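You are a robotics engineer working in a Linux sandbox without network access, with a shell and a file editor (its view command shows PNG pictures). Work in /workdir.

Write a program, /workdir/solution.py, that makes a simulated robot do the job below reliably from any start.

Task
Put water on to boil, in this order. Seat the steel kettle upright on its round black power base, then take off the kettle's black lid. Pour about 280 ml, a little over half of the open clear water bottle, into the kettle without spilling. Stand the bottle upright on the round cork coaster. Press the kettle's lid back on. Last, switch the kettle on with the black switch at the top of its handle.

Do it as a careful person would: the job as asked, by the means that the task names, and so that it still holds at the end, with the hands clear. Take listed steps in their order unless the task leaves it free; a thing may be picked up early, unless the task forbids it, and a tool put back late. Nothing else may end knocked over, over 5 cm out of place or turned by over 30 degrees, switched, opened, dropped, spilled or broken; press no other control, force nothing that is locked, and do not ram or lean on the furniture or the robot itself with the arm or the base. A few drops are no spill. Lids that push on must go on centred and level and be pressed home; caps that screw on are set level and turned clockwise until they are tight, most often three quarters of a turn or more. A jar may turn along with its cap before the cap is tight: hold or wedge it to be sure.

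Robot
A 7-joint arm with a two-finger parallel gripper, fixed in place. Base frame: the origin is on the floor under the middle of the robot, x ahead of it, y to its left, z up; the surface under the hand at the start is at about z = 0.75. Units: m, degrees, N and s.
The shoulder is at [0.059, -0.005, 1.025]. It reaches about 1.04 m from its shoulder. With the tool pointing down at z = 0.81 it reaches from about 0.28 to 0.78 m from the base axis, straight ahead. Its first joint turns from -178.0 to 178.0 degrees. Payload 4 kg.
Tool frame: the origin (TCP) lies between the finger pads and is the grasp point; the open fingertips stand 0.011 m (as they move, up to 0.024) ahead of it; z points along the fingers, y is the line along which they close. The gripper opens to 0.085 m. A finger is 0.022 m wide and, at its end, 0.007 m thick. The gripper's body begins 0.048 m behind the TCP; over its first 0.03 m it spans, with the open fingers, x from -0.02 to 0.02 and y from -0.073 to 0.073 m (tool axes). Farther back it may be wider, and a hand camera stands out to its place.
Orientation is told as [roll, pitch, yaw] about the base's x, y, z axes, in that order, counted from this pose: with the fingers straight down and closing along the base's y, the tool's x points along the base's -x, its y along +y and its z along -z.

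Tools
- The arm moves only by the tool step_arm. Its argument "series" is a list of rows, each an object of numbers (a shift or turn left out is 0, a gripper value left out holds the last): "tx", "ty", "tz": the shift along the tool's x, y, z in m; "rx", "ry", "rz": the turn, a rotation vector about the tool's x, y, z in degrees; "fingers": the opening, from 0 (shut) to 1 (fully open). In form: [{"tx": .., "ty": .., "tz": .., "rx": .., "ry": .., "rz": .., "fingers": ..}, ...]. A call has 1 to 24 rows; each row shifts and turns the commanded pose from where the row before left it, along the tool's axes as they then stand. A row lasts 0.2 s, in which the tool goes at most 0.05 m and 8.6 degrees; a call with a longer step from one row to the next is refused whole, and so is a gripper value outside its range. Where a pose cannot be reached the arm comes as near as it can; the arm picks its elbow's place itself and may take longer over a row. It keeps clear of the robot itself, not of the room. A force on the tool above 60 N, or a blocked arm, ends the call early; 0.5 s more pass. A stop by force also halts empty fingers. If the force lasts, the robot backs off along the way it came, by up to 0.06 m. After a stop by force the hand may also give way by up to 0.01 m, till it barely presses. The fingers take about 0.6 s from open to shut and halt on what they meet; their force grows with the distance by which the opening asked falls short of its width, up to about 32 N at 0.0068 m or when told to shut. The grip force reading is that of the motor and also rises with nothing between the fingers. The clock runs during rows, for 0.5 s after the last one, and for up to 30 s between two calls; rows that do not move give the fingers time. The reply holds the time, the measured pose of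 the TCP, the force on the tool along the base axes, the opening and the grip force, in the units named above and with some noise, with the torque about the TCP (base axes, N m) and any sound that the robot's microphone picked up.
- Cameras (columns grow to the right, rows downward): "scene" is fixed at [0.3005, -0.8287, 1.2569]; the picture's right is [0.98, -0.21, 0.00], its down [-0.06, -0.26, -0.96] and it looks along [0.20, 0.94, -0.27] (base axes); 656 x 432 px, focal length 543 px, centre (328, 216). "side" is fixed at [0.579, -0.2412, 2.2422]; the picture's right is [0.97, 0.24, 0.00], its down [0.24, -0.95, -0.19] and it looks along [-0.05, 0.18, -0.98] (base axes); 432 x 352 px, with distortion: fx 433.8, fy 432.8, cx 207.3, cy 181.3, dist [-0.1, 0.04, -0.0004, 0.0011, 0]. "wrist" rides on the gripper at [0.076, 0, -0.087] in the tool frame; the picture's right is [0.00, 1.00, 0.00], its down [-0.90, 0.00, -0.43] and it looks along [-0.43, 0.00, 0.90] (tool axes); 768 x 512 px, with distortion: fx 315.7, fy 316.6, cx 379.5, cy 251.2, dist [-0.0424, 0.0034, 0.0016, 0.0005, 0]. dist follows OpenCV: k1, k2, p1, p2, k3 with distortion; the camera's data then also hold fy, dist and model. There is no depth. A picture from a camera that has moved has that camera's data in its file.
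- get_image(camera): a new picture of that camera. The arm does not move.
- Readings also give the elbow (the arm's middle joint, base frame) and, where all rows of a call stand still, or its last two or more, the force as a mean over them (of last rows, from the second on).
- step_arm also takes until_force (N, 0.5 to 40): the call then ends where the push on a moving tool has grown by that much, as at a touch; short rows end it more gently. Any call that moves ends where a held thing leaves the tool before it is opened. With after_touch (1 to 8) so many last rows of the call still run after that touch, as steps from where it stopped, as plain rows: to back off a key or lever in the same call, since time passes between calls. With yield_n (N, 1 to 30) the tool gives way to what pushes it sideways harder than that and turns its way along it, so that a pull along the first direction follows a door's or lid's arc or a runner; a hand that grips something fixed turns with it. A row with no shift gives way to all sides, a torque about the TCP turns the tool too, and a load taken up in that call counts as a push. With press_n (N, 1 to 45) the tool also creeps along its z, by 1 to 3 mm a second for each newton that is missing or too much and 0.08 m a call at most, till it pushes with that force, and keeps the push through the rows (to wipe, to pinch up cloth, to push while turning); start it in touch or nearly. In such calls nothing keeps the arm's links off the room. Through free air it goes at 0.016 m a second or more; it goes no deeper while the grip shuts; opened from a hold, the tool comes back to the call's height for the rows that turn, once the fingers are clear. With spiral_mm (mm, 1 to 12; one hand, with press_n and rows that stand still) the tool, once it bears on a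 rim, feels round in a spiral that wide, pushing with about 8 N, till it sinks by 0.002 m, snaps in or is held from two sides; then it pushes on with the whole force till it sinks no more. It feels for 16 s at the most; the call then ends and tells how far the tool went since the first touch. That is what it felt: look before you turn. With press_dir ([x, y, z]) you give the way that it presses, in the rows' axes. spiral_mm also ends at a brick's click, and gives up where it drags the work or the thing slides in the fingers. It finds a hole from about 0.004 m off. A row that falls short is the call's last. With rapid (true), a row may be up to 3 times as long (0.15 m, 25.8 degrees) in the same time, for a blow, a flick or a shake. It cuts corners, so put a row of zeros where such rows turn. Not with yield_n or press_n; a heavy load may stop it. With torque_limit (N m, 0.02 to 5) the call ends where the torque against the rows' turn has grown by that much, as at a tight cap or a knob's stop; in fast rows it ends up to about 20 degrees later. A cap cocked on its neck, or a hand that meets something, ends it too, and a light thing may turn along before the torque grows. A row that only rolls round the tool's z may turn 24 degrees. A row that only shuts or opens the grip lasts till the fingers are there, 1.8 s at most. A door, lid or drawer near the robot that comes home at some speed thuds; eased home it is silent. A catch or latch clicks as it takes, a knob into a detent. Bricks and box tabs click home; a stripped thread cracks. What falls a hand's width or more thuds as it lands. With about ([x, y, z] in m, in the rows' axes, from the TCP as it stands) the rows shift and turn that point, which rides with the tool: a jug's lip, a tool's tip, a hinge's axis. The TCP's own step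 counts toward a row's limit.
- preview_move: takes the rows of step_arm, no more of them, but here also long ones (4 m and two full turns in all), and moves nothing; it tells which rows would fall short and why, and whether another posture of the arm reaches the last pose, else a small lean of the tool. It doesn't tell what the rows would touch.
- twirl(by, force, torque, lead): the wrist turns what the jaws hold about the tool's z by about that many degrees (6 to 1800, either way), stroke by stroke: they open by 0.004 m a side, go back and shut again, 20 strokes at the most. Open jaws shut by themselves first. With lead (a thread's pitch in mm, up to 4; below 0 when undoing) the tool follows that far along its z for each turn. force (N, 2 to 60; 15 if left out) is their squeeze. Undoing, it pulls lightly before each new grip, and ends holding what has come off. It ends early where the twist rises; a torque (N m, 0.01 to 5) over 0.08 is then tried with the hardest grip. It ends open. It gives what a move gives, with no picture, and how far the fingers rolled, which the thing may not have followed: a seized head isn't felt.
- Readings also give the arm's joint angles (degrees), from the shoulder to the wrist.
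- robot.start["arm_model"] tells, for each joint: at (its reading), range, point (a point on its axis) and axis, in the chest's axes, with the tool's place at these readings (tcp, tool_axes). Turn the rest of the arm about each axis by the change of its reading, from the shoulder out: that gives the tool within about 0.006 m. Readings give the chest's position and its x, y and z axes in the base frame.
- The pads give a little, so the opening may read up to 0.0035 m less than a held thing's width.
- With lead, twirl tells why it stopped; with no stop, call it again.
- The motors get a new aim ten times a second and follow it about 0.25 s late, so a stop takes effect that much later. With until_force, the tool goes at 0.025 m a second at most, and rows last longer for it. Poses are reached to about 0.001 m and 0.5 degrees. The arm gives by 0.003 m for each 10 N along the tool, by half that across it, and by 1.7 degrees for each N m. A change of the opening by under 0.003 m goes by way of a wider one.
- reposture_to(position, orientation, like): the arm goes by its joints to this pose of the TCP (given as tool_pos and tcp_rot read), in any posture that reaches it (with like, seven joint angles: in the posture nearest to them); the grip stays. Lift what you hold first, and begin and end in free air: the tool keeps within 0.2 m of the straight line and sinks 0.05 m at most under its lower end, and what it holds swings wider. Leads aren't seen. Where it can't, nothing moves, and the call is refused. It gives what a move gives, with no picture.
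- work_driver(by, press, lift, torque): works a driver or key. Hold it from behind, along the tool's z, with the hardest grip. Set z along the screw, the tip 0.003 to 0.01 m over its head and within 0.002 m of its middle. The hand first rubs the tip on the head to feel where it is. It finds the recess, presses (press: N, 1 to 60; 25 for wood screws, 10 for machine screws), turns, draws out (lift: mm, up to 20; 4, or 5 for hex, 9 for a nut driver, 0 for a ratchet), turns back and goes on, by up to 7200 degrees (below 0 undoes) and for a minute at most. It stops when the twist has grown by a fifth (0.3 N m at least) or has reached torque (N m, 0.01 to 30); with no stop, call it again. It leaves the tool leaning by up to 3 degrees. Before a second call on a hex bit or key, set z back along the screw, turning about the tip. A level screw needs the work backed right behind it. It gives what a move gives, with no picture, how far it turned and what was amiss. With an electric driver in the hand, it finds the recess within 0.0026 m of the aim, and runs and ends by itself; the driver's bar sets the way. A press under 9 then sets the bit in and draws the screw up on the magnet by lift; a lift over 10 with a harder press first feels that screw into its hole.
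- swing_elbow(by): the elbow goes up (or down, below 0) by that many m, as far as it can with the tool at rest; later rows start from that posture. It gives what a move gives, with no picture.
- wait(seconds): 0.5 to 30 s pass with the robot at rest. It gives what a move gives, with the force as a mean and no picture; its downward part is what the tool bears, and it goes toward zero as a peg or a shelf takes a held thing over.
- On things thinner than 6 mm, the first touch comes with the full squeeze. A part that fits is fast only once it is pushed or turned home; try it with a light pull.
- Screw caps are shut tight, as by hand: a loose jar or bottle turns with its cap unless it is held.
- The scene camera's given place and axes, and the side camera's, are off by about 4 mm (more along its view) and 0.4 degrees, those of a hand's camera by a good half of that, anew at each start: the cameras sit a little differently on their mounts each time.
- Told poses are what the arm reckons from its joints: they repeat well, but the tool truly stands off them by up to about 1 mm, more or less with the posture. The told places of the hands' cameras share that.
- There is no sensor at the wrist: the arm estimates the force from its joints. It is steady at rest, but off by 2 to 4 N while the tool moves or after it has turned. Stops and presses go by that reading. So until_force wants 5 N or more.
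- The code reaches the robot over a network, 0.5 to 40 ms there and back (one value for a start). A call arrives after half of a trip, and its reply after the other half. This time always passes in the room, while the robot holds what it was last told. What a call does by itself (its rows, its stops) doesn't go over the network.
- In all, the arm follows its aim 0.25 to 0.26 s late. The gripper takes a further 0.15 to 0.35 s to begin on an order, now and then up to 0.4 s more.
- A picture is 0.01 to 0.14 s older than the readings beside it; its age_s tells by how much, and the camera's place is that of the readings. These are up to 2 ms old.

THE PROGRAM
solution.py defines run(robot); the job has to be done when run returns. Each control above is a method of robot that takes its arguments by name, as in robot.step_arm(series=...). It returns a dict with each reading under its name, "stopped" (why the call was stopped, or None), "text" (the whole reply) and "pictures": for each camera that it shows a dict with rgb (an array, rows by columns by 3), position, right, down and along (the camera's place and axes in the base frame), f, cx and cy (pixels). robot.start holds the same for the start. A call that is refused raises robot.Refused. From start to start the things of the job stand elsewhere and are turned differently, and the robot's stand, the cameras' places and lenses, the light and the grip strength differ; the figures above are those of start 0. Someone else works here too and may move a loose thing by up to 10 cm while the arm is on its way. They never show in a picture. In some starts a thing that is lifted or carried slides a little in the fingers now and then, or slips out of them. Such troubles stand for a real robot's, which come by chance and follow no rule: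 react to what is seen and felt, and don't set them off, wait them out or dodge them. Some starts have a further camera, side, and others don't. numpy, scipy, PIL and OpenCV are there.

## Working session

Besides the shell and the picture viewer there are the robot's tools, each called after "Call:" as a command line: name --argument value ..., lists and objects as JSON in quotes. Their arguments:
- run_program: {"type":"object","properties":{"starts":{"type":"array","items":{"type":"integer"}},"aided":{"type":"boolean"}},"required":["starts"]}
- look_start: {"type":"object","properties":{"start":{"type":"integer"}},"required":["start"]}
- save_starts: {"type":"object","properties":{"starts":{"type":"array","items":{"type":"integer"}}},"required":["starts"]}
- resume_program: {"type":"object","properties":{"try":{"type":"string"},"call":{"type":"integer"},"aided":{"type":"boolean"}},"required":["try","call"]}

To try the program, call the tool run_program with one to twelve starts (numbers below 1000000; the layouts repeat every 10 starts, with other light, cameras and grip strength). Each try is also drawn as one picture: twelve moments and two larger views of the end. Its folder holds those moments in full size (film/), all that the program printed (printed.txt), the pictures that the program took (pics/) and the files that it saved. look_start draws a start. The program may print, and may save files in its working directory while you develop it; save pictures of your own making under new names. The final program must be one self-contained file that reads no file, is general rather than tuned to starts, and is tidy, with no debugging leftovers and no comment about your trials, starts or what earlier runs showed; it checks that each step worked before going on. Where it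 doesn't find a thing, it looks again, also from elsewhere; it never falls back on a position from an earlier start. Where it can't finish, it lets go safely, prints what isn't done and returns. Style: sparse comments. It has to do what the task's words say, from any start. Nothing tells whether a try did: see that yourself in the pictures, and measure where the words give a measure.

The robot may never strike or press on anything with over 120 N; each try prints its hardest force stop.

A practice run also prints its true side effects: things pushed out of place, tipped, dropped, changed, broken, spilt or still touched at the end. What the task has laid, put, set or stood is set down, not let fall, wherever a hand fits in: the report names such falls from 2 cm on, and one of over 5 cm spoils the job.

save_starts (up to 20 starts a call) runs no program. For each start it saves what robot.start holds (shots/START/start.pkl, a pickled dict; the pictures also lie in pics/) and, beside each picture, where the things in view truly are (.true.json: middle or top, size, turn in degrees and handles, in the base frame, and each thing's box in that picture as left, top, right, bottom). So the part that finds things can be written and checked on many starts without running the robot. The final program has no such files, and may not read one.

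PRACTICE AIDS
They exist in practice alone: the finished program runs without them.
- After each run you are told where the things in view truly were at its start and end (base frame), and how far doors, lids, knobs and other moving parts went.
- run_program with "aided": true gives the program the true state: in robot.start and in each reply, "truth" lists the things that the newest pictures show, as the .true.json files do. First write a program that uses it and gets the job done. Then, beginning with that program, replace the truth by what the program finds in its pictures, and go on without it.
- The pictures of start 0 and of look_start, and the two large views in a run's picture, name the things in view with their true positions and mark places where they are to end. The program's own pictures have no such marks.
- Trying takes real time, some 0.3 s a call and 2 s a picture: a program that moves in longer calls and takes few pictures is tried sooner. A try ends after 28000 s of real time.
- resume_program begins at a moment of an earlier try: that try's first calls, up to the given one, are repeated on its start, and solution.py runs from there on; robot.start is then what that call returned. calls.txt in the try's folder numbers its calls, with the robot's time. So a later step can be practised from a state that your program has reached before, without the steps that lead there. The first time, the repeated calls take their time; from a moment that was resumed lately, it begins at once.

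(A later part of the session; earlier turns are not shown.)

```bash
cd /workdir; ls; wc -l src/*.py; cat build.sh; cat ed.py; cat lg.sh
```

```text
M4.npy
ba.py
build.sh
dbg.py
e1.py
ed.py
fake.py
lg.sh
lib0.py
log.txt
main.py
mkexp.py
mont.py
pics
rp.py
runs
sh.py
shots
solution.py
src
start0
t1.py
t10.py
t11.py
t12.py
t13.py
t2.py
t3.py
t4.py
t5.py
t6.py
t7.py
t8.py
t9.py
v
viz.py
  108 src/a_geom.py
  115 src/b_shapes.py
  253 src/c_vision.py
  170 src/d_arm.py
  109 src/e_plan.py
  121 src/f_scene.py
  484 src/g_job.py
 1360 total
#!/bin/bash
cd /workdir; python3 - "$@" <<'P'
import glob,sys
s='\n\n'.join(open(f).read() for f in sorted(glob.glob('src/[a-y]_*.py')))
open('main.py','w').write(s)
open('solution.py','w').write(s+''.join('\n\n'+open(f).read() for f in sys.argv[1:]))
P
import glob
def sub(f,a,b,n=1):
    f=glob.glob(f'src/{f}_*.py')[0] if len(f)==1 else f
    s=open(f).read();assert s.count(a)>=1 and (n==0 or s.count(a)==n),(f,a,s.count(a));open(f,'w').write(s.replace(a,b))
def cut(f,a,b,new):
    f=glob.glob(f'src/{f}_*.py')[0] if len(f)==1 else f
    s=open(f).read();i=s.index(a);j=s.index(b,i+1) if b else len(s);open(f,'w').write(s[:i]+new+s[j:])
#!/bin/bash
# lg.sh run [pattern]; Q=1 keeps joints
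grep . runs/$1/log.txt | grep -v get_image | sed -E "s/\{'stopped in row.*//; s/stopped in row ([0-9]+): the force on the tool changed.*/TOUCH\1/; s/np.float64//g; s/array//g; s/ +/ /g; s/\[ /[/g; s/ \]/]/g; s/ yaw -0.0 tilt 0.0//; s/ tilt 0.0//; s/truetilt/tt/; s/observe/obs/; s/ True//; s/\{?.mean force.?: \[[^]]*\]//; s/'//g; s/\b0\././g" | ( [ -z "$Q" ] && sed -E 's/ q\[[^]]*\]//; s/posture: \([^)]*\)//' || cat ) | grep -E "${2:-.}" | cut -c1-${W:-150}
```

```bash
cd /workdir; cat src/g_job.py
```

```text
# ---- The job ----

HOVER = TABLE + 0.32
CARRY_HEIGHTS = [(CLUTTER_TOP + 0.015, 0.0), (TABLE + 0.24, 0.6)]

# The tool takes hold at place @ offset @ grip, coming from there @ back. The widths are those of
# the fingers as they come, as they hold, and as they are told to close.
Grasp = namedtuple("Grasp", "thing offset grip back opening width squeeze")

# With one finger through the handle's loop, the kettle cannot swing between the pads.
LOOP_GRASPS = [(Grasp(KETTLE, np.eye(4), shift(0.101, 0.003 * side, 0.105) @ turn(y=5.5) @ hand(90 * side, lean),
                      turn(y=-lean) @ shift(-0.06, 0, -0.01) @ turn(y=lean), 0.033, 0.016, 0.0),
                abs(lean - 60) / 50)
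               for side in (-1, 1) for lean in (48, 60, 72)]
HANDLE_TOP_GRASPS = [(Grasp(KETTLE, np.eye(4), shift(0.088, 0, 0.163) @ hand(heading, lean),
                            shift(z=-0.07), 0.07, 0.038, 0.0), abs(lean) / 60)
                     for heading in (0, 180) for lean in (-15, 0, 15)]
BOTTLE_GRASPS = [(Grasp(BOTTLE, turn(z=heading), shift(-0.003, 0, 0.106) @ hand(0, 65),
                        shift(z=-0.09), FULL_OPENING, 0.056, 0.05), 0.0) for heading in range(-120, 121, 15)]


def closing_widths(grasp):
    """Small steps round the thing's width, so that the fingers do not jolt it."""
    return [grasp.opening, *(grasp.width + np.linspace(0.012, -0.002, 5)), grasp.squeeze]


def lid_grasps(offset):
    return [(Grasp(LID, offset, shift(0.003, 0, 0.05) @ hand(heading, lean),
                   shift(z=-0.07), 0.05, 0.026, 0.0), abs(lean - 10) / 60)
            for heading in (0, 180) for lean in (-10, 10, 22, 35)]


COASTER_SPOTS = [(shift(z=COASTER_TOP) @ turn(z=yaw), 0) for yaw in range(0, 360, 15)]

# Poses in the kettle's axes in which the shut fingertips just touch the free end of the switch.
SWITCH_TOUCHES = [(shift(0.1015, 0, 0.183) @ hand(heading, lean) @ shift(0.01, 0, -tip_reach(0)),
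                   abs(heading - 180) / 300 + lean / 100)
                  for heading in range(60, 301, 30) for lean in (20, 40)]

# What stays in the bottle depends only on how far it is tipped: at this angle 280 ml have run out.
POUR_ANGLE = 86.5
DRY_ANGLE = 40


def tipped(kettle, aim, angle):
    """The bottle's pose when tipped over the kettle; aim is its direction and the side of the hand."""
    direction, side = aim
    angles = (0, 30, 45, 55, 65, 75, 87)
    short = np.interp(angle, angles, (0.105, 0.055, 0.025, 0.022, 0.02, 0.018, 0.018))
    above = np.interp(angle, angles, (0.15, 0.132, 0.113, 0.093, 0.068, 0.044, 0.03))
    lip = upright(kettle, direction) @ shift(-short, 0, KETTLE_RIM + above)
    return lip @ turn(y=angle) @ shift(-BOTTLE_LIP[0], 0, -BOTTLE_LIP[1]) @ turn(z=side)


def ramp(times, angles):
    return np.interp(np.arange(ROW_TIME, times[-1] + ROW_TIME / 2, ROW_TIME), times, angles)


def hover(pose):
    return at_height(pose, max(HOVER, pose[2, 3]))


class Job:
    def __init__(self, robot):
        self.arm = Arm(robot)
        self.scene = Scene(robot, self.arm)
        self.places = self.scene.places
        self.first_views = dict(self.scene.newest)
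        self.table_views = []
        self.grasp = self.astray = None

    def search(self):
        return Search(self.arm, self.scene, self.grasp)

    def go_to_lookout(self, direction, distance):
        pose = turn(z=direction) @ shift(distance, 0, TABLE + 0.45) @ hand(0, 35)
        search = self.search()
        search.jump(lambda way: pose)
        self.arm.jump(pose, search.best().posture)

    def find(self, *things):
        """Look from one place after another until all of these things have been seen."""
        direction = bearing(self.places[things[0]]) if things[0] in self.places else 0
        for aside, distance in ((0, 0.5), (25, 0.5), (-25, 0.5), (0, 0.65), (0, 0.38)):
            self.go_to_lookout(direction + aside, distance)
            things = [thing for thing in things if not self.scene.observe(thing, 0.25)]
            if not things:
                return
        raise Setback(f"the {things[0].name} was not found")

    def still_there(self, thing, place):
        return strides(place, self.places[thing], 0.015, 12) < 1

    def reach_for(self, source, plan, opening):
        """Bring the hand to its entry pose by a thing, planning anew if the thing is moved meanwhile."""
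        for _ in range(4):
            place = self.places[source]
            way = plan(place)
            self.arm.jump(hover(place @ way.entry), way.posture)
            self.arm.fingers(opening)
            seen = self.scene.observe(source)
            if seen and self.still_there(source, place):
                self.arm.move(self.places[source] @ way.entry)
                seen = self.scene.observe(source)
                if seen and self.still_there(source, place):
                    return way
                self.arm.move(hover(self.arm.pose))
            if not seen:
                self.find(source)
        raise Setback(f"the {source.name} was not where it had been seen")

    def stack(self, thing):
        return [other for other, place in self.places.items() if apart(place, self.places[thing]) < 0.05]

    def plan_hold(self, source, place, grasps, onward):
        """The way to take hold of a thing that best suits what onward plans to follow."""
        search, sample = self.search(), grasps[0][0]
        search.places[source], search.width = place, sample.opening
        search.branch("grasp", grasps)
        search.choose("grip", [way.grasp.grip for way in search.ways])
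        search.choose("entry", [way.grasp.offset @ way.grip @ way.grasp.back for way in search.ways])
        search.jump(lambda way: hover(place @ way.entry))
        search.move(lambda way: place @ way.entry)
        search.move(lambda way: place @ way.grasp.offset @ way.grip, touching=self.stack(source))
        search.held, search.width = sample.thing, sample.width
        onward(search)
        return search.best()

    def take_hold(self, source, grasps, onward):
        way = self.reach_for(source, lambda place: self.plan_hold(source, place, grasps, onward), grasps[0][0].opening)
        grasp = self.grasp = way.grasp
        pose = self.places[source] @ grasp.offset @ grasp.grip
        self.arm.move(between(pose, pose @ grasp.back, 0.75), pose, speed=0.07)
        self.arm.fingers(*closing_widths(grasp)[1:])
        if not self.gripping():
            raise Setback(f"the fingers missed the {grasp.thing.name}")

    def gripping(self):
        return abs(self.arm.width - self.grasp.width) < 0.007

    def check_hold(self):
        if not self.gripping():
            raise Setback(f"the {self.grasp.thing.name} has left the fingers")
        return self.scene.observe_grip()

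    def pick(self, source, grasps, onward, lift=0.02):
        def lift_and_on(search):
            search.move(lambda way: shift(z=lift) @ way.pose, touching=self.stack(source))
            onward(search)

        self.take_hold(source, grasps, lift_and_on)
        self.scene.take(self.grasp.thing, self.grasp.grip)
        self.arm.move(shift(z=lift) @ self.arm.pose, speed=0.05)
        self.check_hold()

    def release(self):
        grasp, self.grasp = self.grasp, None
        if self.scene.held:
            self.scene.drop()
        self.arm.fingers(*closing_widths(grasp)[-2::-1])
        self.arm.move(self.arm.pose @ grasp.back, speed=0.07)

    def carry_poses(self, way, support):
        """The tool's poses at the two ends of the level way to a spot."""
        here, there = way.pose @ inverse(way.grip), self.places.get(support, np.eye(4)) @ way.spot
        height = max(way.height, here[2, 3], there[2, 3] + 0.06)
        return [at_height(upright(pose), height) @ way.grip for pose in (here, there)]

    def plan_placing(self, search, support, spots):
        origin, thing = self.places.get(support, np.eye(4)), search.held
        search.branch("height", CARRY_HEIGHTS)
        search.branch("spot", spots)
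        search.choose("ends", [self.carry_poses(way, support) for way in search.ways])
        search.move(lambda way: way.ends[0], lambda way: way.ends[1])
        search.move(lambda way: origin @ way.spot @ way.grip, touching=[support])
        search.held = None
        search.move(lambda way: way.pose @ way.grasp.back, lambda way: hover(way.pose), touching=[support, thing])

    def carry(self, support, spots):
        """Bring the held thing over one of the spots, given in the axes of the support (None: the table)."""
        for _ in range(4):
            search = self.search()
            self.plan_placing(search, support, spots)
            way, place = search.best(), self.places.get(support)
            start, end = way.ends
            self.arm.move(start, speed=0.12)
            for pose in (between(end, start, min(1, 0.16 / (apart(start, end) + 1e-6))), end):
                self.arm.move(pose, speed=0.15)
                self.check_hold()
                if support and self.scene.observe(support) and not self.still_there(support, place):
                    break
            else:
                return self.places.get(support, np.eye(4)) @ way.spot
        raise Setback(f"the {support.name} was not where it had been seen")

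    def lower(self, goal, force=6, gap=0.015):
        """Lower the held thing until it bears, and check that it does so at its goal."""
        def too_high():
            return (self.arm.pose @ inverse(self.scene.grip))[2, 3] > goal[2, 3] + 0.004

        self.arm.move(shift(z=gap + 0.01) @ goal @ self.scene.grip, speed=0.1)
        self.check_hold()
        self.arm.move(shift(z=gap) @ goal @ self.scene.grip)
        hanging = self.arm.load()
        if not self.arm.feel(shift(z=-0.02) @ goal @ self.scene.grip, force):
            raise Setback(f"nothing was felt under the {self.scene.held.name}")
        if too_high():
            self.check_hold()
        if too_high():
            raise Setback(f"the {self.scene.held.name} met something too early")
        for _ in range(4):
            if hanging - self.arm.load() > 3.5:
                break
            self.arm.move(shift(z=-0.001) @ self.arm.pose)

    def set_down(self, support, spots):
        thing = self.scene.held
        self.lower(self.carry(support, spots))
        self.release()
        self.rise_and_see(thing)

    def rise_and_see(self, thing):
        self.scene.observe(thing)
        self.arm.move(hover(self.arm.pose))
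        if not self.scene.observe(thing):
            self.find(thing)

    def recover(self):
        """After a setback: put down what is still held, and take the open hand up."""
        arm, scene = self.arm, self.scene
        self.astray = scene.held or self.astray
        with suppress(Setback):
            if scene.held and self.gripping():
                arm.move(shift(z=0.04) @ arm.pose, speed=0.05)
                self.set_down(None, self.bare_spots())
        with suppress(Setback):
            if scene.held and self.gripping():
                arm.feel(at_height(arm.pose @ inverse(scene.grip), TABLE - 0.02) @ scene.grip, 6)
        with suppress(Setback):
            if self.grasp:
                self.release()
        with suppress(Setback):
            arm.move(hover(arm.pose), speed=0.1)

    def find_astray(self, thing):
        """Find a thing that has fallen or was badly set down: on the table, or askew on its seat."""
        scene, seat = self.scene, self.scene.seat(thing)
        scene.put(thing, at_height(upright(self.places[thing]), TABLE))
        with suppress(Setback):
            self.find(thing)
            if not scene.over_seat(thing, 0.05 + thing.ring[2]):
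                return
        if thing is BOTTLE:
            scene.put(thing, at_height(self.places[thing], seat[2, 3]))
            return self.find(thing)
        views = []
        for aside in (-12, 12):
            self.go_to_lookout(bearing(seat) + aside, max(0.45, apart(seat, np.eye(4)) - 0.1))
            views.append(scene.view())
        level = upright(seat, yaw_of(self.places[thing]))
        scene.put(thing, level if thing is LID else at_height(self.places[thing], seat[2, 3]), views)
        cocked = [level @ turn(z=side) @ shift(0.018, 0, 0.014) @ turn(y=-22) @ turn(z=-side)
                  for side in range(0, 360, 45) if thing is LID]
        guesses = [guess for pose in [level, *cocked] for guess in likely_turns(views, pose, thing.marks)[:3]]
        scene.put(thing, scene.stance(thing, *guesses), views)

    def attempt(self, step):
        for _ in range(6):
            try:
                if self.astray:
                    self.find_astray(self.astray)
                    self.astray = None
                step()
                return True
            except Setback as why:
                print(f"Setback: {why}.")
                self.recover()
        return False

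    def bare_spots(self):
        """Free places on the table for what is in the hand, near the kettle's base."""
        yaws = range(0, 360, 30)
        points, clutter = clutter_map(self.table_views, 0.075)
        costs = 2 * clutter + 2 * np.linalg.norm(points - self.places[BASE][:3, 3], axis=1)
        reach = np.linalg.norm(points[:, :2], axis=1)
        costs[(reach < 0.42) | (reach > 0.72) | (clutter > 1)] = np.inf
        for thing, place in self.places.items():
            if thing is not self.scene.held:
                costs[np.linalg.norm(points[:, :2] - place[:2, 3], axis=1) < 0.15] = np.inf
        spots = []
        while len(spots) < 8 * len(yaws) and np.isfinite(costs.min()):
            point = points[costs.argmin()]
            self.scene.used.append(point[:2] * 0.9)
            spots += [(shift(*point) @ turn(z=yaw), costs.min()) for yaw in yaws]
            costs[np.linalg.norm(points - point, axis=1) < 0.05] = np.inf
        if not spots:
            raise Setback("no free place was seen on the table")
        return spots

    def survey(self):
        self.find(KETTLE, BASE, BOTTLE, COASTER)
        self.scene.calibrate(self.first_views)
        self.table_views = self.scene.records[BASE]

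    def seats(self):
        """The ways for the kettle to stand on its base, with the cost of reaching its lid and switch then."""
        def seat(yaw):
            return shift(z=BASE_TOP) @ turn(z=yaw)

        def costs(poses):
            search = self.search()
            search.branch("yaw", [(yaw, 0) for yaw in range(0, 360, 15)])
            search.branch("pose", poses)
            search.jump(lambda way: hover(self.places[BASE] @ seat(way.yaw) @ way.pose))
            return search.cheapest("yaw")

        lid = costs([(LID_SEAT @ grasp.grip, cost) for grasp, cost in lid_grasps(LID_SEAT)])
        switch = costs(SWITCH_TOUCHES)
        return [(seat(yaw), 2 * lid[yaw] + switch[yaw]) for yaw in lid if yaw in switch]

    def turn_kettle(self, onward):
        """If need be, turn the kettle where it stands, so that the hand gets at its handle with ease."""
        costs = {}
        for angle in (0, -30, 30, -55, 55, -80, 80, -105, 105):
            with suppress(OutOfReach):
                costs[angle] = self.plan_hold(KETTLE, self.places[KETTLE] @ turn(z=angle), LOOP_GRASPS, onward).cost
            if costs.get(0, np.inf) < 4:
                return
        for angle in sorted(costs, key=lambda angle: costs[angle] + (1 + abs(angle) / 100 if angle else 0)):
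            if angle == 0:
                return
            with suppress(OutOfReach):
                return self.twist_kettle(angle)

    def twist_kettle(self, angle):
        def onward(search):
            search.move(*[lambda way: way.pose @ inverse(way.grip) @ turn(z=angle / 4) @ way.grip] * 4)

        self.take_hold(KETTLE, HANDLE_TOP_GRASPS, onward)
        place = self.places[KETTLE]
        grip = inverse(place) @ self.arm.pose
        self.arm.follow([place @ turn(z=part) @ grip for part in ramp((0, 4), (0, angle))])
        self.release()
        self.scene.put(KETTLE, place @ turn(z=angle))
        self.scene.observe(KETTLE)
        self.arm.move(hover(self.arm.pose))

    def seat_kettle(self):
        def onward(search):
            self.plan_placing(search, BASE, spots)

        spots = self.seats()
        self.turn_kettle(onward)
        self.pick(KETTLE, LOOP_GRASPS, onward)
        self.set_down(BASE, spots)
        self.check_seated()

    def check_seated(self):
        stance = self.scene.stance(KETTLE)
        if tilt_of(stance) > 3 or stance[2, 3] > TABLE + BASE_TOP + 0.005 or apart(stance, self.places[BASE]) > 0.02:
            self.astray = KETTLE
            raise Setback("the kettle is not seated")

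    def pick_lid(self, support, spots):
        def onward(search):
            self.plan_placing(search, support, spots)

        if KETTLE in self.places:
            self.pick(KETTLE, lid_grasps(LID_SEAT), onward, 0.07)
        else:
            self.pick(LID, lid_grasps(np.eye(4)), onward, 0.07)

    def open_kettle(self):
        if KETTLE in self.places or self.scene.over_seat(LID):
            self.go_to_lookout(bearing(self.places[BASE]), 0.5)
            self.table_views = [self.scene.view()]
            spots = self.bare_spots()
            self.pick_lid(None, spots)
            self.set_down(None, spots)
        self.find(OPEN_KETTLE, BOTTLE, COASTER)

    def plan_pouring(self, search):
        kettle = self.places[OPEN_KETTLE]
        search.branch("aim", [((bearing(kettle) + heading - side, side), 0)
                              for heading in range(-90, 91, 15) for side in (-90, 90)])
        search.branch("rise", CARRY_HEIGHTS)
        search.move(lambda way: at_height(upright(way.pose @ inverse(way.grip)), way.rise) @ way.grip,
                    lambda way: at_height(tipped(kettle, way.aim, 0), way.rise) @ way.grip)
        search.move(*(lambda way, angle=angle: tipped(kettle, way.aim, angle) @ way.grip
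                      for angle in (0, 45, 65, POUR_ANGLE, 65, 45, 0)))
        self.plan_placing(search, COASTER, COASTER_SPOTS)

    def pour(self):
        arm, scene = self.arm, self.scene

        def tip(times, angles):
            arm.follow([tipped(self.places[OPEN_KETTLE], way.aim, angle) @ scene.grip for angle in ramp(times, angles)])

        self.pick(BOTTLE, BOTTLE_GRASPS, self.plan_pouring)
        search = self.search()
        self.plan_pouring(search)
        way, kettle = search.best(), self.places[OPEN_KETTLE]
        ready = tipped(kettle, way.aim, 0)
        arm.move(*(at_height(pose, way.rise) @ scene.grip for pose in (upright(arm.pose @ inverse(scene.grip)), ready)),
                 ready @ scene.grip, speed=0.12)
        full = arm.load()
        self.check_hold()
        scene.observe(OPEN_KETTLE)
        tip((0, 0.4, 2, 2.4), (0, 4, DRY_ANGLE - 4, DRY_ANGLE))
        self.check_hold()
        scene.observe(OPEN_KETTLE)
        tip((0, 1, 3, 4.8, 8, 13), (DRY_ANGLE, 55, 73, 80, POUR_ANGLE, POUR_ANGLE))
        self.check_hold()
        tip((0, 1.6, 3.2, 3.6), (POUR_ANGLE, DRY_ANGLE, 4, 0))
        print("poured", full - arm.load())

    def stand_bottle(self):
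        if not self.scene.over_seat(BOTTLE, 0.012):
            if not self.scene.held:
                self.pick(BOTTLE, BOTTLE_GRASPS, lambda search: self.plan_placing(search, COASTER, COASTER_SPOTS))
            self.set_down(COASTER, COASTER_SPOTS)
        if not self.scene.over_seat(BOTTLE, 0.012):
            raise Setback("the bottle is not on the coaster")

    def close_kettle(self):
        arm, scene, spots = self.arm, self.scene, [(LID_SEAT, 0)]
        if LID in self.places and not scene.over_seat(LID):
            self.find(OPEN_KETTLE, LID)
        self.pick_lid(KETTLE if KETTLE in self.places else OPEN_KETTLE, spots)
        goal = self.carry(OPEN_KETTLE, spots)
        arm.heard = ""
        self.lower(scene.lid_home if strides(goal, scene.lid_home, 0.006, 5) < 1 else goal, 14, 0.036)
        if "snap" not in arm.heard:
            arm.press_in(16)
        if "snap" not in arm.heard:
            raise Setback("the lid did not snap home")
        self.release()
        del self.places[LID]
        scene.put(KETTLE, self.places.pop(OPEN_KETTLE))
        self.rise_and_see(KETTLE)
        if arm.heard.rfind("pop") > arm.heard.rfind("snap"):
            raise Setback("the lid came loose again")
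        self.check_seated()

    def switch_on(self):
        def plan(place):
            search = self.search()
            search.width = 0
            search.branch("touch", SWITCH_TOUCHES)
            search.choose("entry", [shift(z=0.04) @ way.touch for way in search.ways])
            search.jump(lambda way: hover(place @ way.entry))
            search.move(lambda way: place @ way.entry)
            search.move(lambda way: place @ way.touch, touching=[KETTLE])
            return search.best()

        way = self.reach_for(KETTLE, plan, 0)
        touch = self.places[KETTLE] @ way.touch
        self.arm.move(shift(z=0.005) @ touch, speed=0.05)
        self.arm.heard, free = "", self.arm.load()
        for depth in np.arange(0, 0.013, 0.0015):
            self.arm.move(shift(z=-depth) @ touch)
            if "click" in self.arm.heard or free + self.arm.force[2] > 6:
                break
        # A switch that has sprung back would click again under the same stroke.
        self.arm.move(shift(z=0.005) @ touch, shift(z=-depth) @ touch, self.places[KETTLE] @ way.entry, speed=0.02)
        self.rise_and_see(KETTLE)
        if self.arm.heard.count("click") != 1:
            raise Setback("the switch did not latch")
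        self.check_seated()


def run(robot):
    job = Job(robot)
    steps = [(job.survey, "finding the things"),
             (job.seat_kettle, "seating the kettle on its base"),
             (job.open_kettle, "taking off the lid"),
             (job.pour, "pouring the water"),
             (job.stand_bottle, "standing the bottle on the coaster"),
             (job.close_kettle, "pressing the lid back on"),
             (job.switch_on, "switching the kettle on")]
    for index, (step, _) in enumerate(steps):
        if not job.attempt(step):
            print("Not done:", "; ".join(words for _, words in steps[index:]))
            return
```

```bash
cd /workdir; cat src/a_geom.py src/b_shapes.py src/c_vision.py
```

```text
"""Put water on to boil: seat the kettle, open it, pour, close it and switch it on."""
from collections import namedtuple
from contextlib import suppress
from copy import copy
from itertools import product
from types import SimpleNamespace

import cv2
import numpy as np
from scipy import ndimage
from scipy.spatial.transform import Rotation

TABLE = 0.75


class Setback(Exception):
    """A step did not work out."""


class OutOfReach(Setback):
    """No safe way was found for the arm."""


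# ---- Geometry: poses are 4 x 4 matrices, lengths are in m and angles in degrees ----

def shift(x=0.0, y=0.0, z=0.0):
    pose = np.eye(4)
    pose[:3, 3] = x, y, z
    return pose


def turn(x=0.0, y=0.0, z=0.0):
    pose = np.eye(4)
    pose[:3, :3] = cv2.Rodrigues(np.radians([x, y, z]))[0]
    return pose


def frame(origin, axes):
    pose = shift(*origin)
    pose[:3, :3] = Rotation.from_matrix(np.transpose(axes)).as_matrix()
    return pose


def inverse(pose):
    return np.linalg.inv(pose)


def apply(pose, points):
    return np.asarray(points, float) @ pose[:3, :3].T + pose[:3, 3]


def wrap(angle):
    return (angle + 180) % 360 - 180


def yaw_of(pose):
    return np.degrees(np.arctan2(-pose[0, 1], pose[1, 1]))


def tilt_of(pose):
    return np.degrees(np.arccos(np.clip(pose[2, 2], -1, 1)))


def bearing(pose):
    return np.degrees(np.arctan2(pose[1, 3], pose[0, 3]))


def apart(a, b):
    return np.linalg.norm(a[:2, 3] - b[:2, 3])


def turn_between(a, b):
    return Rotation.from_matrix(np.swapaxes(a[..., :3, :3], -1, -2) @ b[..., :3, :3]).as_rotvec(degrees=True)


def strides(a, b, length, angle):
    """How many moves of at most this length and angle lead from one pose to the other."""
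    return np.maximum(np.linalg.norm((b - a)[..., :3, 3], axis=-1) / length,
                      np.linalg.norm(turn_between(a, b), axis=-1) / angle)


def between(a, b, share):
    pose = a + share * (b - a)
    pose[..., :3, :3] = a[..., :3, :3] @ Rotation.from_rotvec(share * turn_between(a, b), degrees=True).as_matrix()
    return pose


def at_height(pose, z):
    return shift(z=z - pose[2, 3]) @ pose


def upright(pose, yaw=None):
    return shift(*pose[:3, 3]) @ turn(z=yaw_of(pose) if yaw is None else yaw)


def hand(heading, lean):
    """The tool leaning from straight down toward a heading, with its camera on top."""
    return turn(z=heading) @ turn(y=-lean) @ turn(x=180)


def circles(*sections, count=48):
    """Points on level circles round the z axis, each given as (radius, z)."""
    a = np.linspace(0, 2 * np.pi, count, endpoint=False)
    return np.vstack([np.c_[r * np.cos(a), r * np.sin(a), np.full(count, z)] for r, z in sections])


def box(xs, ys, zs):
    return np.array(list(product(xs, ys, zs)), float)
# ---- The things: z is a thing's axis, from its foot; x points to the kettle's handle ----

# A shape is a list of convex parts. The outline of a part with edge=True is looked for in
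# pictures; any other part only hides those listed before it.
Part = namedtuple("Part", "points edge")

BASE_TOP = 0.013
COASTER_TOP = 0.006
KETTLE_RIM = 0.165
LID_SEAT = shift(z=0.136)
SWITCH_PIVOT = shift(0.0795, 0, 0.179) @ turn(y=8.5)
SWITCH_THROW = 14
BOTTLE_LIP = (0.0125, 0.209)
NECK_RING = 0.1973

# Cross-sections of the handle: outer x and z, inner x and z, half width.
HANDLE = [(0.0572, 0.1622, 0.0631, 0.1471, 0.0187), (0.0719, 0.1745, 0.0747, 0.1543, 0.0192),
          (0.0913, 0.1773, 0.0859, 0.1578, 0.0194), (0.1079, 0.1677, 0.0912, 0.1556, 0.0180),
          (0.1115, 0.1462, 0.0954, 0.1384, 0.0148), (0.1086, 0.1039, 0.0941, 0.1050, 0.0131),
          (0.1033, 0.0613, 0.0899, 0.0646, 0.0123), (0.0907, 0.0355, 0.0802, 0.0453, 0.0119),
          (0.0593, 0.0193, 0.0593, 0.0345, 0.0129)]


def moved(shape, pose):
    return [Part(apply(pose, part.points), part.edge) for part in shape]


def handle_parts():
    a = np.linspace(0, 2 * np.pi, 16, endpoint=False)
    c, s = (np.sign(v) * np.abs(v) ** 0.7 for v in (np.cos(a), np.sin(a)))
    rings = [np.c_[(xo + xi + (xo - xi) * c) / 2, w * s, (zo + zi + (zo - zi) * c) / 2]
             for xo, zo, xi, zi, w in HANDLE]
    return [Part(np.vstack(pair), True) for pair in zip(rings, rings[1:])]


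def tip_reach(width):
    """How far the fingertips stand ahead of the TCP at this opening."""
    return np.sqrt(0.057 ** 2 - (width / 2 - 0.006) ** 2) - 0.0328


def pad_faces(width):
    z = tip_reach(width) - 0.001
    ends = [(0.0123, z - 0.0375), (0.0123, z - 0.003), (0.0113, z - 0.0009), (0.009, z)]
    corners = [(side * x, width / 2 + 0.0008, depth) for x, depth in ends for side in (-1, 1)]
    face = [Part(np.array(corners), True)]
    return face + moved(face, turn(z=180))


def gripper_parts(width):
    y, z = width / 2, tip_reach(width)
    link = box((-0.016, 0.016), (y + 0.001, y + 0.038), (z - 0.039, z - 0.06))
    finger = [Part(box((-0.012, 0.012), (y, y + 0.013), (z, z - 0.045)), False),
              Part(np.vstack([link, box((-0.022, 0.022), (0.008, 0.07), (-0.07, -0.09))]), False)]
    palm = Part(box((-0.014, 0.02), (-0.035, 0.035), (-0.047, -0.09)), False)
    return finger + moved(finger, turn(z=180)) + [palm]


def stripes(*lines):
    """Spots that tell a thing's turn, from lines (start, end, weight); bright ones weigh above 0."""
    points = np.vstack([np.linspace(start, end, 8) for start, end, _ in lines])
    weights = np.repeat([weight for *_, weight in lines], 8)
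    return np.vstack([points, points * [1, -1, 1]]), np.tile(weights, 2)


SWITCH_SHAPE = [Part(box((-0.002, 0.028), (-0.0105, 0.0105), (0.0038, 0.0066)), True)]
LID_SHAPE = [Part(circles((0.046, 0.002), (0.052, 0.028)), False),
             Part(circles((0.0589, 0.0299), (0.0593, 0.0335), (0.0524, 0.0386)), True),
             Part(np.vstack([box((-0.008,), (-0.013, 0.013), (0.043, 0.050)),
                             box((0.032,), (-0.0145, 0.0145), (0.044, 0.052)),
                             box((0.058,), (-0.016, 0.016), (0.038, 0.047))]), True),
             Part(box((-0.07, -0.046), (-0.03, 0.03), (0.022, 0.038)), False)]
BODY_SHAPE = [Part(circles((0.0539, 0.0007), (0.0545, 0.008), (0.0545, 0.014)), True), *handle_parts(),
              Part(circles((0.0555, 0.02), (0.0555, KETTLE_RIM - 0.002)), False),
              Part(box((0.073, 0.088), (-0.012, 0.012), (0.17, 0.1806)), True), *moved(SWITCH_SHAPE, SWITCH_PIVOT)]
MOUTH_SHAPE = [Part(circles((0.054, KETTLE_RIM)), True),
               Part(box((-0.07, -0.04), (-0.04, 0.04), (0.158, KETTLE_RIM)), False)]
BOTTLE_SHAPE = [Part(circles((0.0295, 0.0), (0.0295, 0.154), BOTTLE_LIP), False),
                Part(circles((0.0155, NECK_RING - 0.002), (0.0155, NECK_RING + 0.002)), True)]

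HANDLE_STRIPES = stripes(((0.07, 0.004, 0.172), (0.103, 0.004, 0.172), -1),
                         ((0.07, 0.014, 0.167), (0.1, 0.014, 0.167), -1),
                         ((0.103, 0.004, 0.14), (0.097, 0.004, 0.06), -1),
                         ((0.075, 0.028, 0.172), (0.103, 0.028, 0.172), 1))
LID_STRIPES = stripes(((-0.025, 0.009, 0.047), (0.04, 0.011, 0.051), 1),
                      ((-0.03, 0.018, 0.042), (0.035, 0.02, 0.042), -1),
                      ((-0.056, 0.0, 0.033), (-0.055, 0.013, 0.033), 0.5))
HANDLE_COLUMNS = [(0.072, 0.022, 0.18), (0.094, 0.02, 0.185)]


class Thing:
    """A thing is first sought by a level ring of its tint: (height, inner radius, outer radius).

    Columns (x, radius, top) stand for it in planning; play is how far it may slide in the fingers.
    """

    def __init__(self, name, shape, tint, ring, columns=(), marks=None, play=None):
        self.name, self.shape, self.tint, self.ring = name, shape, tint, ring
        self.columns, self.marks, self.play = columns, marks, play
        self.slack = (0.01, 0.01, 0, 0, 0, 3 if marks else 0)


BASE = Thing("base", [Part(circles((0.0524, 0.0093), (0.0524, BASE_TOP)), True)], "black", (BASE_TOP, 0, 0.053))
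COASTER = Thing("coaster", [Part(circles((0.0503, 0.0007), (0.0503, COASTER_TOP)), True)], "cork",
                (COASTER_TOP, 0, 0.05))
BOTTLE = Thing("bottle", BOTTLE_SHAPE, "blue", (NECK_RING, 0.012, 0.0165), [(0, 0.03, 0.18), (0, 0.016, 0.21)],
               play=(0.003, 0.0005, 0.008, 0, 0, 0))
LID = Thing("lid", LID_SHAPE, "black", (0.033, 0, 0.059), [(0, 0.06, 0.053)], LID_STRIPES,
            play=(0.005, 0.001, 0.004, 2, 5, 1))
KETTLE = Thing("kettle", BODY_SHAPE + moved(LID_SHAPE, LID_SEAT), "black", (0.169, 0, 0.059),
               [(0, 0.06, 0.19), *HANDLE_COLUMNS], HANDLE_STRIPES, play=(0.001, 0.004, 0.006, 4, 3, 4))
OPEN_KETTLE = Thing("open kettle", BODY_SHAPE + MOUTH_SHAPE, "black", (KETTLE_RIM, 0, 0.054),
                    [(0, 0.058, KETTLE_RIM), *HANDLE_COLUMNS], HANDLE_STRIPES)

# What each thing is to be set on, and how high it then stands over that one's foot.
SUPPORTS = {KETTLE: (BASE, BASE_TOP), BOTTLE: (COASTER, COASTER_TOP), LID: (OPEN_KETTLE, LID_SEAT[2, 3])}
# ---- Seeing ----

class View:
    """A picture, its camera, and how much each pixel has of the tints that things are known by."""

    def __init__(self, picture):
        self.told = frame(picture["position"], [picture[axis] for axis in ("right", "down", "along")])
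        self.pose = self.told
        self.focal = np.array([picture["f"], picture.get("fy", picture["f"])])
        self.centre = np.array([picture["cx"], picture["cy"]])
        self.dist = picture.get("dist", np.zeros(5))
        rgb = cv2.GaussianBlur(np.asarray(picture["rgb"], np.float32), (0, 0), 0.8)
        self.rgb = rgb / self.table_colour(rgb)
        red, green, blue = self.rgb.transpose(2, 0, 1)
        self.grey = self.rgb.mean(2)
        self.tints = {"black": 1 - np.minimum(self.rgb.max(2), 1.1),
                      "cork": 2 * (red - green) / (self.grey + 0.1),
                      "blue": (blue - np.maximum(red, green)) / (self.grey + 0.3)}
        self.clear = np.ones(self.grey.shape, np.float32)

    @staticmethod
    def table_colour(rgb):
        pixels = rgb[::4, ::4].reshape(-1, 3)
        pale = pixels[pixels.min(1) >= 0.5 * pixels.max(1)]
        bright = pale.sum(1) >= 0.6 * np.percentile(pale.sum(1), 90)
        return np.median(pale[bright], axis=0)

    def flatten(self, points):
        local = (points - self.pose[:3, 3]) @ self.pose[:3, :3]
        return local[..., :2] / np.maximum(local[..., 2:], 0.004)

    def pixels(self, flat):
        k1, k2, p1, p2, k3 = self.dist
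        x, y = flat[..., 0], flat[..., 1]
        r = np.minimum(x * x + y * y, 3.0)
        skew = np.stack([2 * p1 * x * y + p2 * (r + 2 * x * x), 2 * p2 * x * y + p1 * (r + 2 * y * y)], -1)
        gain = 1 + r * (k1 + r * (k2 + r * k3))
        return (flat * gain[..., None] + np.clip(skew, -0.1, 0.1)) * self.focal + self.centre

    def project(self, points):
        return self.pixels(self.flatten(points))

    @staticmethod
    def sample(image, uv):
        return cv2.remap(image, uv.astype(np.float32), None, cv2.INTER_LINEAR)

    def at(self, pose):
        view = copy(self)
        view.pose = pose
        return view

    def without(self, shape):
        """The same view, with what this shape covers marked as not seen."""
        view = copy(self)
        view.clear = self.clear.copy()
        for part in shape:
            if self.faces(part):
                hull = cv2.convexHull(np.clip(self.project(part.points), -30000, 30000).astype(np.int32))
                cv2.fillConvexPoly(view.clear, hull, 0)
                cv2.polylines(view.clear, [hull], True, 0, 5)
        return view

    def faces(self, part):
        return (part.points.mean(0) - self.pose[:3, 3]) @ self.pose[:3, 2] > 0.005

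    def outline(self, shape):
        """Points in space on a shape's outline, and the outward normals there in the picture."""
        polygons, points, normals, owners = [], [], [], []
        for index, part in enumerate(shape):
            flat = self.flatten(part.points)
            order = cv2.convexHull(flat.astype(np.float32), returnPoints=False).ravel()
            corners, ends = flat[order], part.points[order]
            sides = np.roll(corners, -1, 0) - corners
            lengths = np.linalg.norm(sides, axis=1) + 1e-9
            outward = np.c_[sides[:, 1], -sides[:, 0]] / lengths[:, None]
            polygons.append((outward, (outward * corners).sum(1)))
            if part.edge:
                run = np.cumsum(lengths)
                at = np.linspace(0, run[-1], int(np.clip(run[-1] * self.focal[0] / 3, 4, 400)), endpoint=False)
                side = np.searchsorted(run, at, side="right")
                share = 1 - (run[side] - at) / lengths[side]
                points.append(ends[side] + (np.roll(ends, -1, 0) - ends)[side] * share[:, None])
                normals.append(outward[side])
                owners.append(np.full(len(at), index))
        points, normals, owners = np.vstack(points), np.vstack(normals), np.concatenate(owners)
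        beside = self.flatten(points) + normals * 2 / self.focal
        keep = np.ones(len(points), bool)
        for index, (outward, offset) in enumerate(polygons):
            covers = owners != index if shape[index].edge else owners < index
            keep &= ~(covers & (beside @ outward.T < offset).all(1))
        return points[keep], normals[keep]

    def edges(self, shape, tint, reach):
        """Pairs outline points with the nearest fall of the tint; also counts the points in sight."""
        points, normals = self.outline(shape)
        ahead = (points - self.pose[:3, 3]) @ self.pose[:3, 2] > 0.01
        points, normals = points[ahead], normals[ahead]
        if not len(points):
            return points, normals, normals, 0
        uv = self.project(points)
        span = np.clip(reach * self.focal[0] / np.linalg.norm(points - self.pose[:3, 3], axis=1), 2.5, 60)
        steps = np.arange(-np.ceil(span.max()) - 2, np.ceil(span.max()) + 3)
        line = uv[:, None] + steps[:, None] * normals[:, None]
        clear = ndimage.minimum_filter1d(self.sample(self.clear, line), 5, axis=1) > 0.99
        fall = -np.gradient(self.sample(self.tints[tint], line), axis=1) * clear
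        peaks = fall * (fall >= ndimage.maximum_filter1d(fall, 3, axis=1)) * (np.abs(steps) <= span[:, None])
        best = (peaks * np.exp(-(steps / span[:, None]) ** 2))[:, 1:-1].argmax(1) + 1
        rows = np.arange(len(best))
        before, top, after = (fall[rows, best + k] for k in (-1, 0, 1))
        offset = steps[best] + 0.5 * (after - before) / np.maximum(2 * top - before - after, 1e-6)
        in_sight = clear[:, len(steps) // 2]
        good = in_sight & (peaks[rows, best] > 0.04)
        return points[good], normals[good], (uv + normals * offset[:, None])[good], in_sight.sum()


Fit = namedtuple("Fit", "pose share count")


def fit(sights, pose, slack, reach=0.01, about=(0, 0, 0)):
    """Pull outlines onto edges; sights lists (view, shape, tint), all shapes sharing the pose.

    slack is how far the pose may be off: x, y, z and the turns about them, through the point about.
    Returns the pose, the share of the outline in sight that lies on an edge, and that many points.
    """
    slack = np.array(slack, float)
    free = np.flatnonzero(slack)
    pivot = shift(*about)
    views = [view for view, *_ in sights]

    def posed(values):
        full = np.zeros(6)
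        full[free] = values * slack[free]
        return pose @ pivot @ shift(*full[:3]) @ turn(*full[3:]) @ inverse(pivot)

    values = np.zeros(len(free))
    for scale in (1, 1, 0.7, 0.5, 0.3, 0.2, 0.1, 0.1):
        now = posed(values)
        found = [view.edges(moved(shape, now), tint, reach * scale) for view, shape, tint in sights]

        def misses(trial):
            change = posed(trial) @ inverse(now)
            return np.concatenate([((view.project(apply(change, points)) - uv) * normals).sum(1)
                                   for view, (points, normals, uv, _) in zip(views, found)])

        miss = misses(values)
        if len(miss) < 8:
            return Fit(now, 0.0, 0)
        slopes = np.stack([(misses(values + step) - miss) / 0.01 for step in 0.01 * np.eye(len(free))], 1)
        step = np.zeros(len(free))
        for _ in range(6):
            left = miss + slopes @ step
            weights = 0.2 / (1 + (left / max(0.7, 1.5 * np.median(np.abs(left)))) ** 2)
            weighted = slopes.T * weights
            step = -np.linalg.solve(weighted @ slopes + np.eye(len(free)), weighted @ miss + values)
        values = values + step
    near = np.concatenate([1.0 + 0.0006 * view.focal[0] / np.linalg.norm(points - view.pose[:3, 3], axis=1)
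                           for view, (points, *_) in zip(views, found)])
    count = int((np.abs(misses(values)) < near).sum())
    return Fit(posed(values), count / sum(entry[3] for entry in found), count)


# The values of a tint at which a pixel begins to count for it, and counts fully.
TINT_RANGE = {"black": (0.35, 0.6), "cork": (0.2, 0.5), "blue": (0.12, 0.35)}
WORKSPACE = ((0.1, 1.05), (-0.7, 0.7))


def plane_grid(bounds, cell, z):
    x, y = np.meshgrid(*(np.arange(low, high, cell) for low, high in bounds), indexing="ij")
    return np.stack([x, y, np.full_like(x, z)], -1)


def disc_scores(views, thing, grid, cell):
    """For each place: how much more of the tint the thing's disc has there than its surroundings."""
    _, inner, outer = thing.ring
    size = int((outer + 0.014) / cell)
    radius = cell * np.hypot(*np.mgrid[-size:size + 1, -size:size + 1])
    disc = (radius >= inner) & (radius <= outer)
    around = ((radius > outer + 0.003) & (radius < outer + 0.014)) | (radius < inner - 0.003)
    tinted, seen = np.zeros((2, *grid.shape[:2]))
    for view in views:
        uv = view.project(grid)
        clear = view.sample(view.clear, uv)
        tinted += clear * np.interp(view.sample(view.tints[thing.tint], uv), TINT_RANGE[thing.tint], (0, 1))
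        seen += clear

    def share(area, doubt):
        kernel = area / area.sum()
        return (cv2.filter2D(tinted, -1, kernel) + 0.05 * doubt) / (cv2.filter2D(seen, -1, kernel) + 0.05)

    return share(disc, 0) - share(around, 1)


def likely_turns(views, pose, marks):
    """The pose, also turned in the few ways that put its marks on the right shades."""
    if not marks:
        return [pose]
    points, weights = marks
    yaws = np.arange(-180, 180, 1.5)
    places = np.array([apply(pose @ turn(z=yaw), points) for yaw in yaws])
    score = np.zeros(len(yaws))
    for view in views:
        uv = view.project(places)
        clear = view.sample(view.clear, uv)
        light = np.log(np.clip(view.sample(view.grey, uv), 0.03, 0.8) + 0.1)
        score += (clear * (light - (clear * light).sum() / (clear.sum() + 1e-6))) @ weights
    score = ndimage.gaussian_filter1d(score, 2, mode="wrap")
    peaks = np.flatnonzero(score >= ndimage.maximum_filter1d(score, 13, mode="wrap"))
    return [pose] + [pose @ turn(z=yaws[peak]) for peak in peaks[np.argsort(-score[peaks])][:4]]


def refine(views, thing, pose, slack=None, reach=0.008, about=(0, 0, 0)):
    return fit([(view, thing.shape, thing.tint) for view in views], pose, slack or thing.slack, reach, about)


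def surest(*fits):
    sure = [found for found in fits if found and found.share > 0.55 and found.count > 15]
    return max(sure, key=lambda found: found.share * found.count, default=None)


def seek(views, thing, near, radius):
    """The best fit of a thing that stands round a place, as high as that; None if nothing looks like it."""
    cell = 0.002
    bounds = [(middle - radius - 0.08, middle + radius + 0.08) for middle in near[:2, 3]]
    grid = plane_grid(bounds, cell, near[2, 3] + thing.ring[0])
    scores = disc_scores(views, thing, grid, cell)
    scores[np.linalg.norm(grid[..., :2] - near[:2, 3], axis=2) > radius] = -1
    best, best_mark = None, 0.0
    for _ in range(3):
        index = np.unravel_index(scores.argmax(), scores.shape)
        score = scores[index]
        if score < max(0.25, best_mark):
            break
        scores[np.linalg.norm(grid - grid[index], axis=2) < 0.04] = -1
        pose = shift(*grid[index][:2], near[2, 3]) @ turn(z=yaw_of(near))
        found = surest(*(refine(views, thing, turned) for turned in likely_turns(views, pose, thing.marks)))
        if found and score * found.share > best_mark:
            best, best_mark = found, score * found.share
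    return best


def clutter_map(views, radius):
    """Places on the table, and how far from bare it looks round each in the view that shows it best."""
    cell = 0.004
    grid = plane_grid(WORKSPACE, cell, TABLE)
    disc = cv2.getStructuringElement(cv2.MORPH_ELLIPSE, (2 * int(radius / cell) + 1,) * 2)
    maps = []
    for view in views:
        uv = view.project(grid)
        colour = np.log(cv2.GaussianBlur(view.sample(view.rgb, uv), (0, 0), 1) + 0.05)
        light = colour.mean(2)
        uneven = 10 * np.hypot(*np.gradient(light)) + 2 * np.ptp(colour, axis=2) + np.abs(light) ** 2
        maps.append(cv2.dilate(np.where(view.sample(view.clear, uv) > 0.99, uneven, 9), disc))
    return grid[::7, ::7].reshape(-1, 3), np.min(maps, 0)[::7, ::7].ravel()
```

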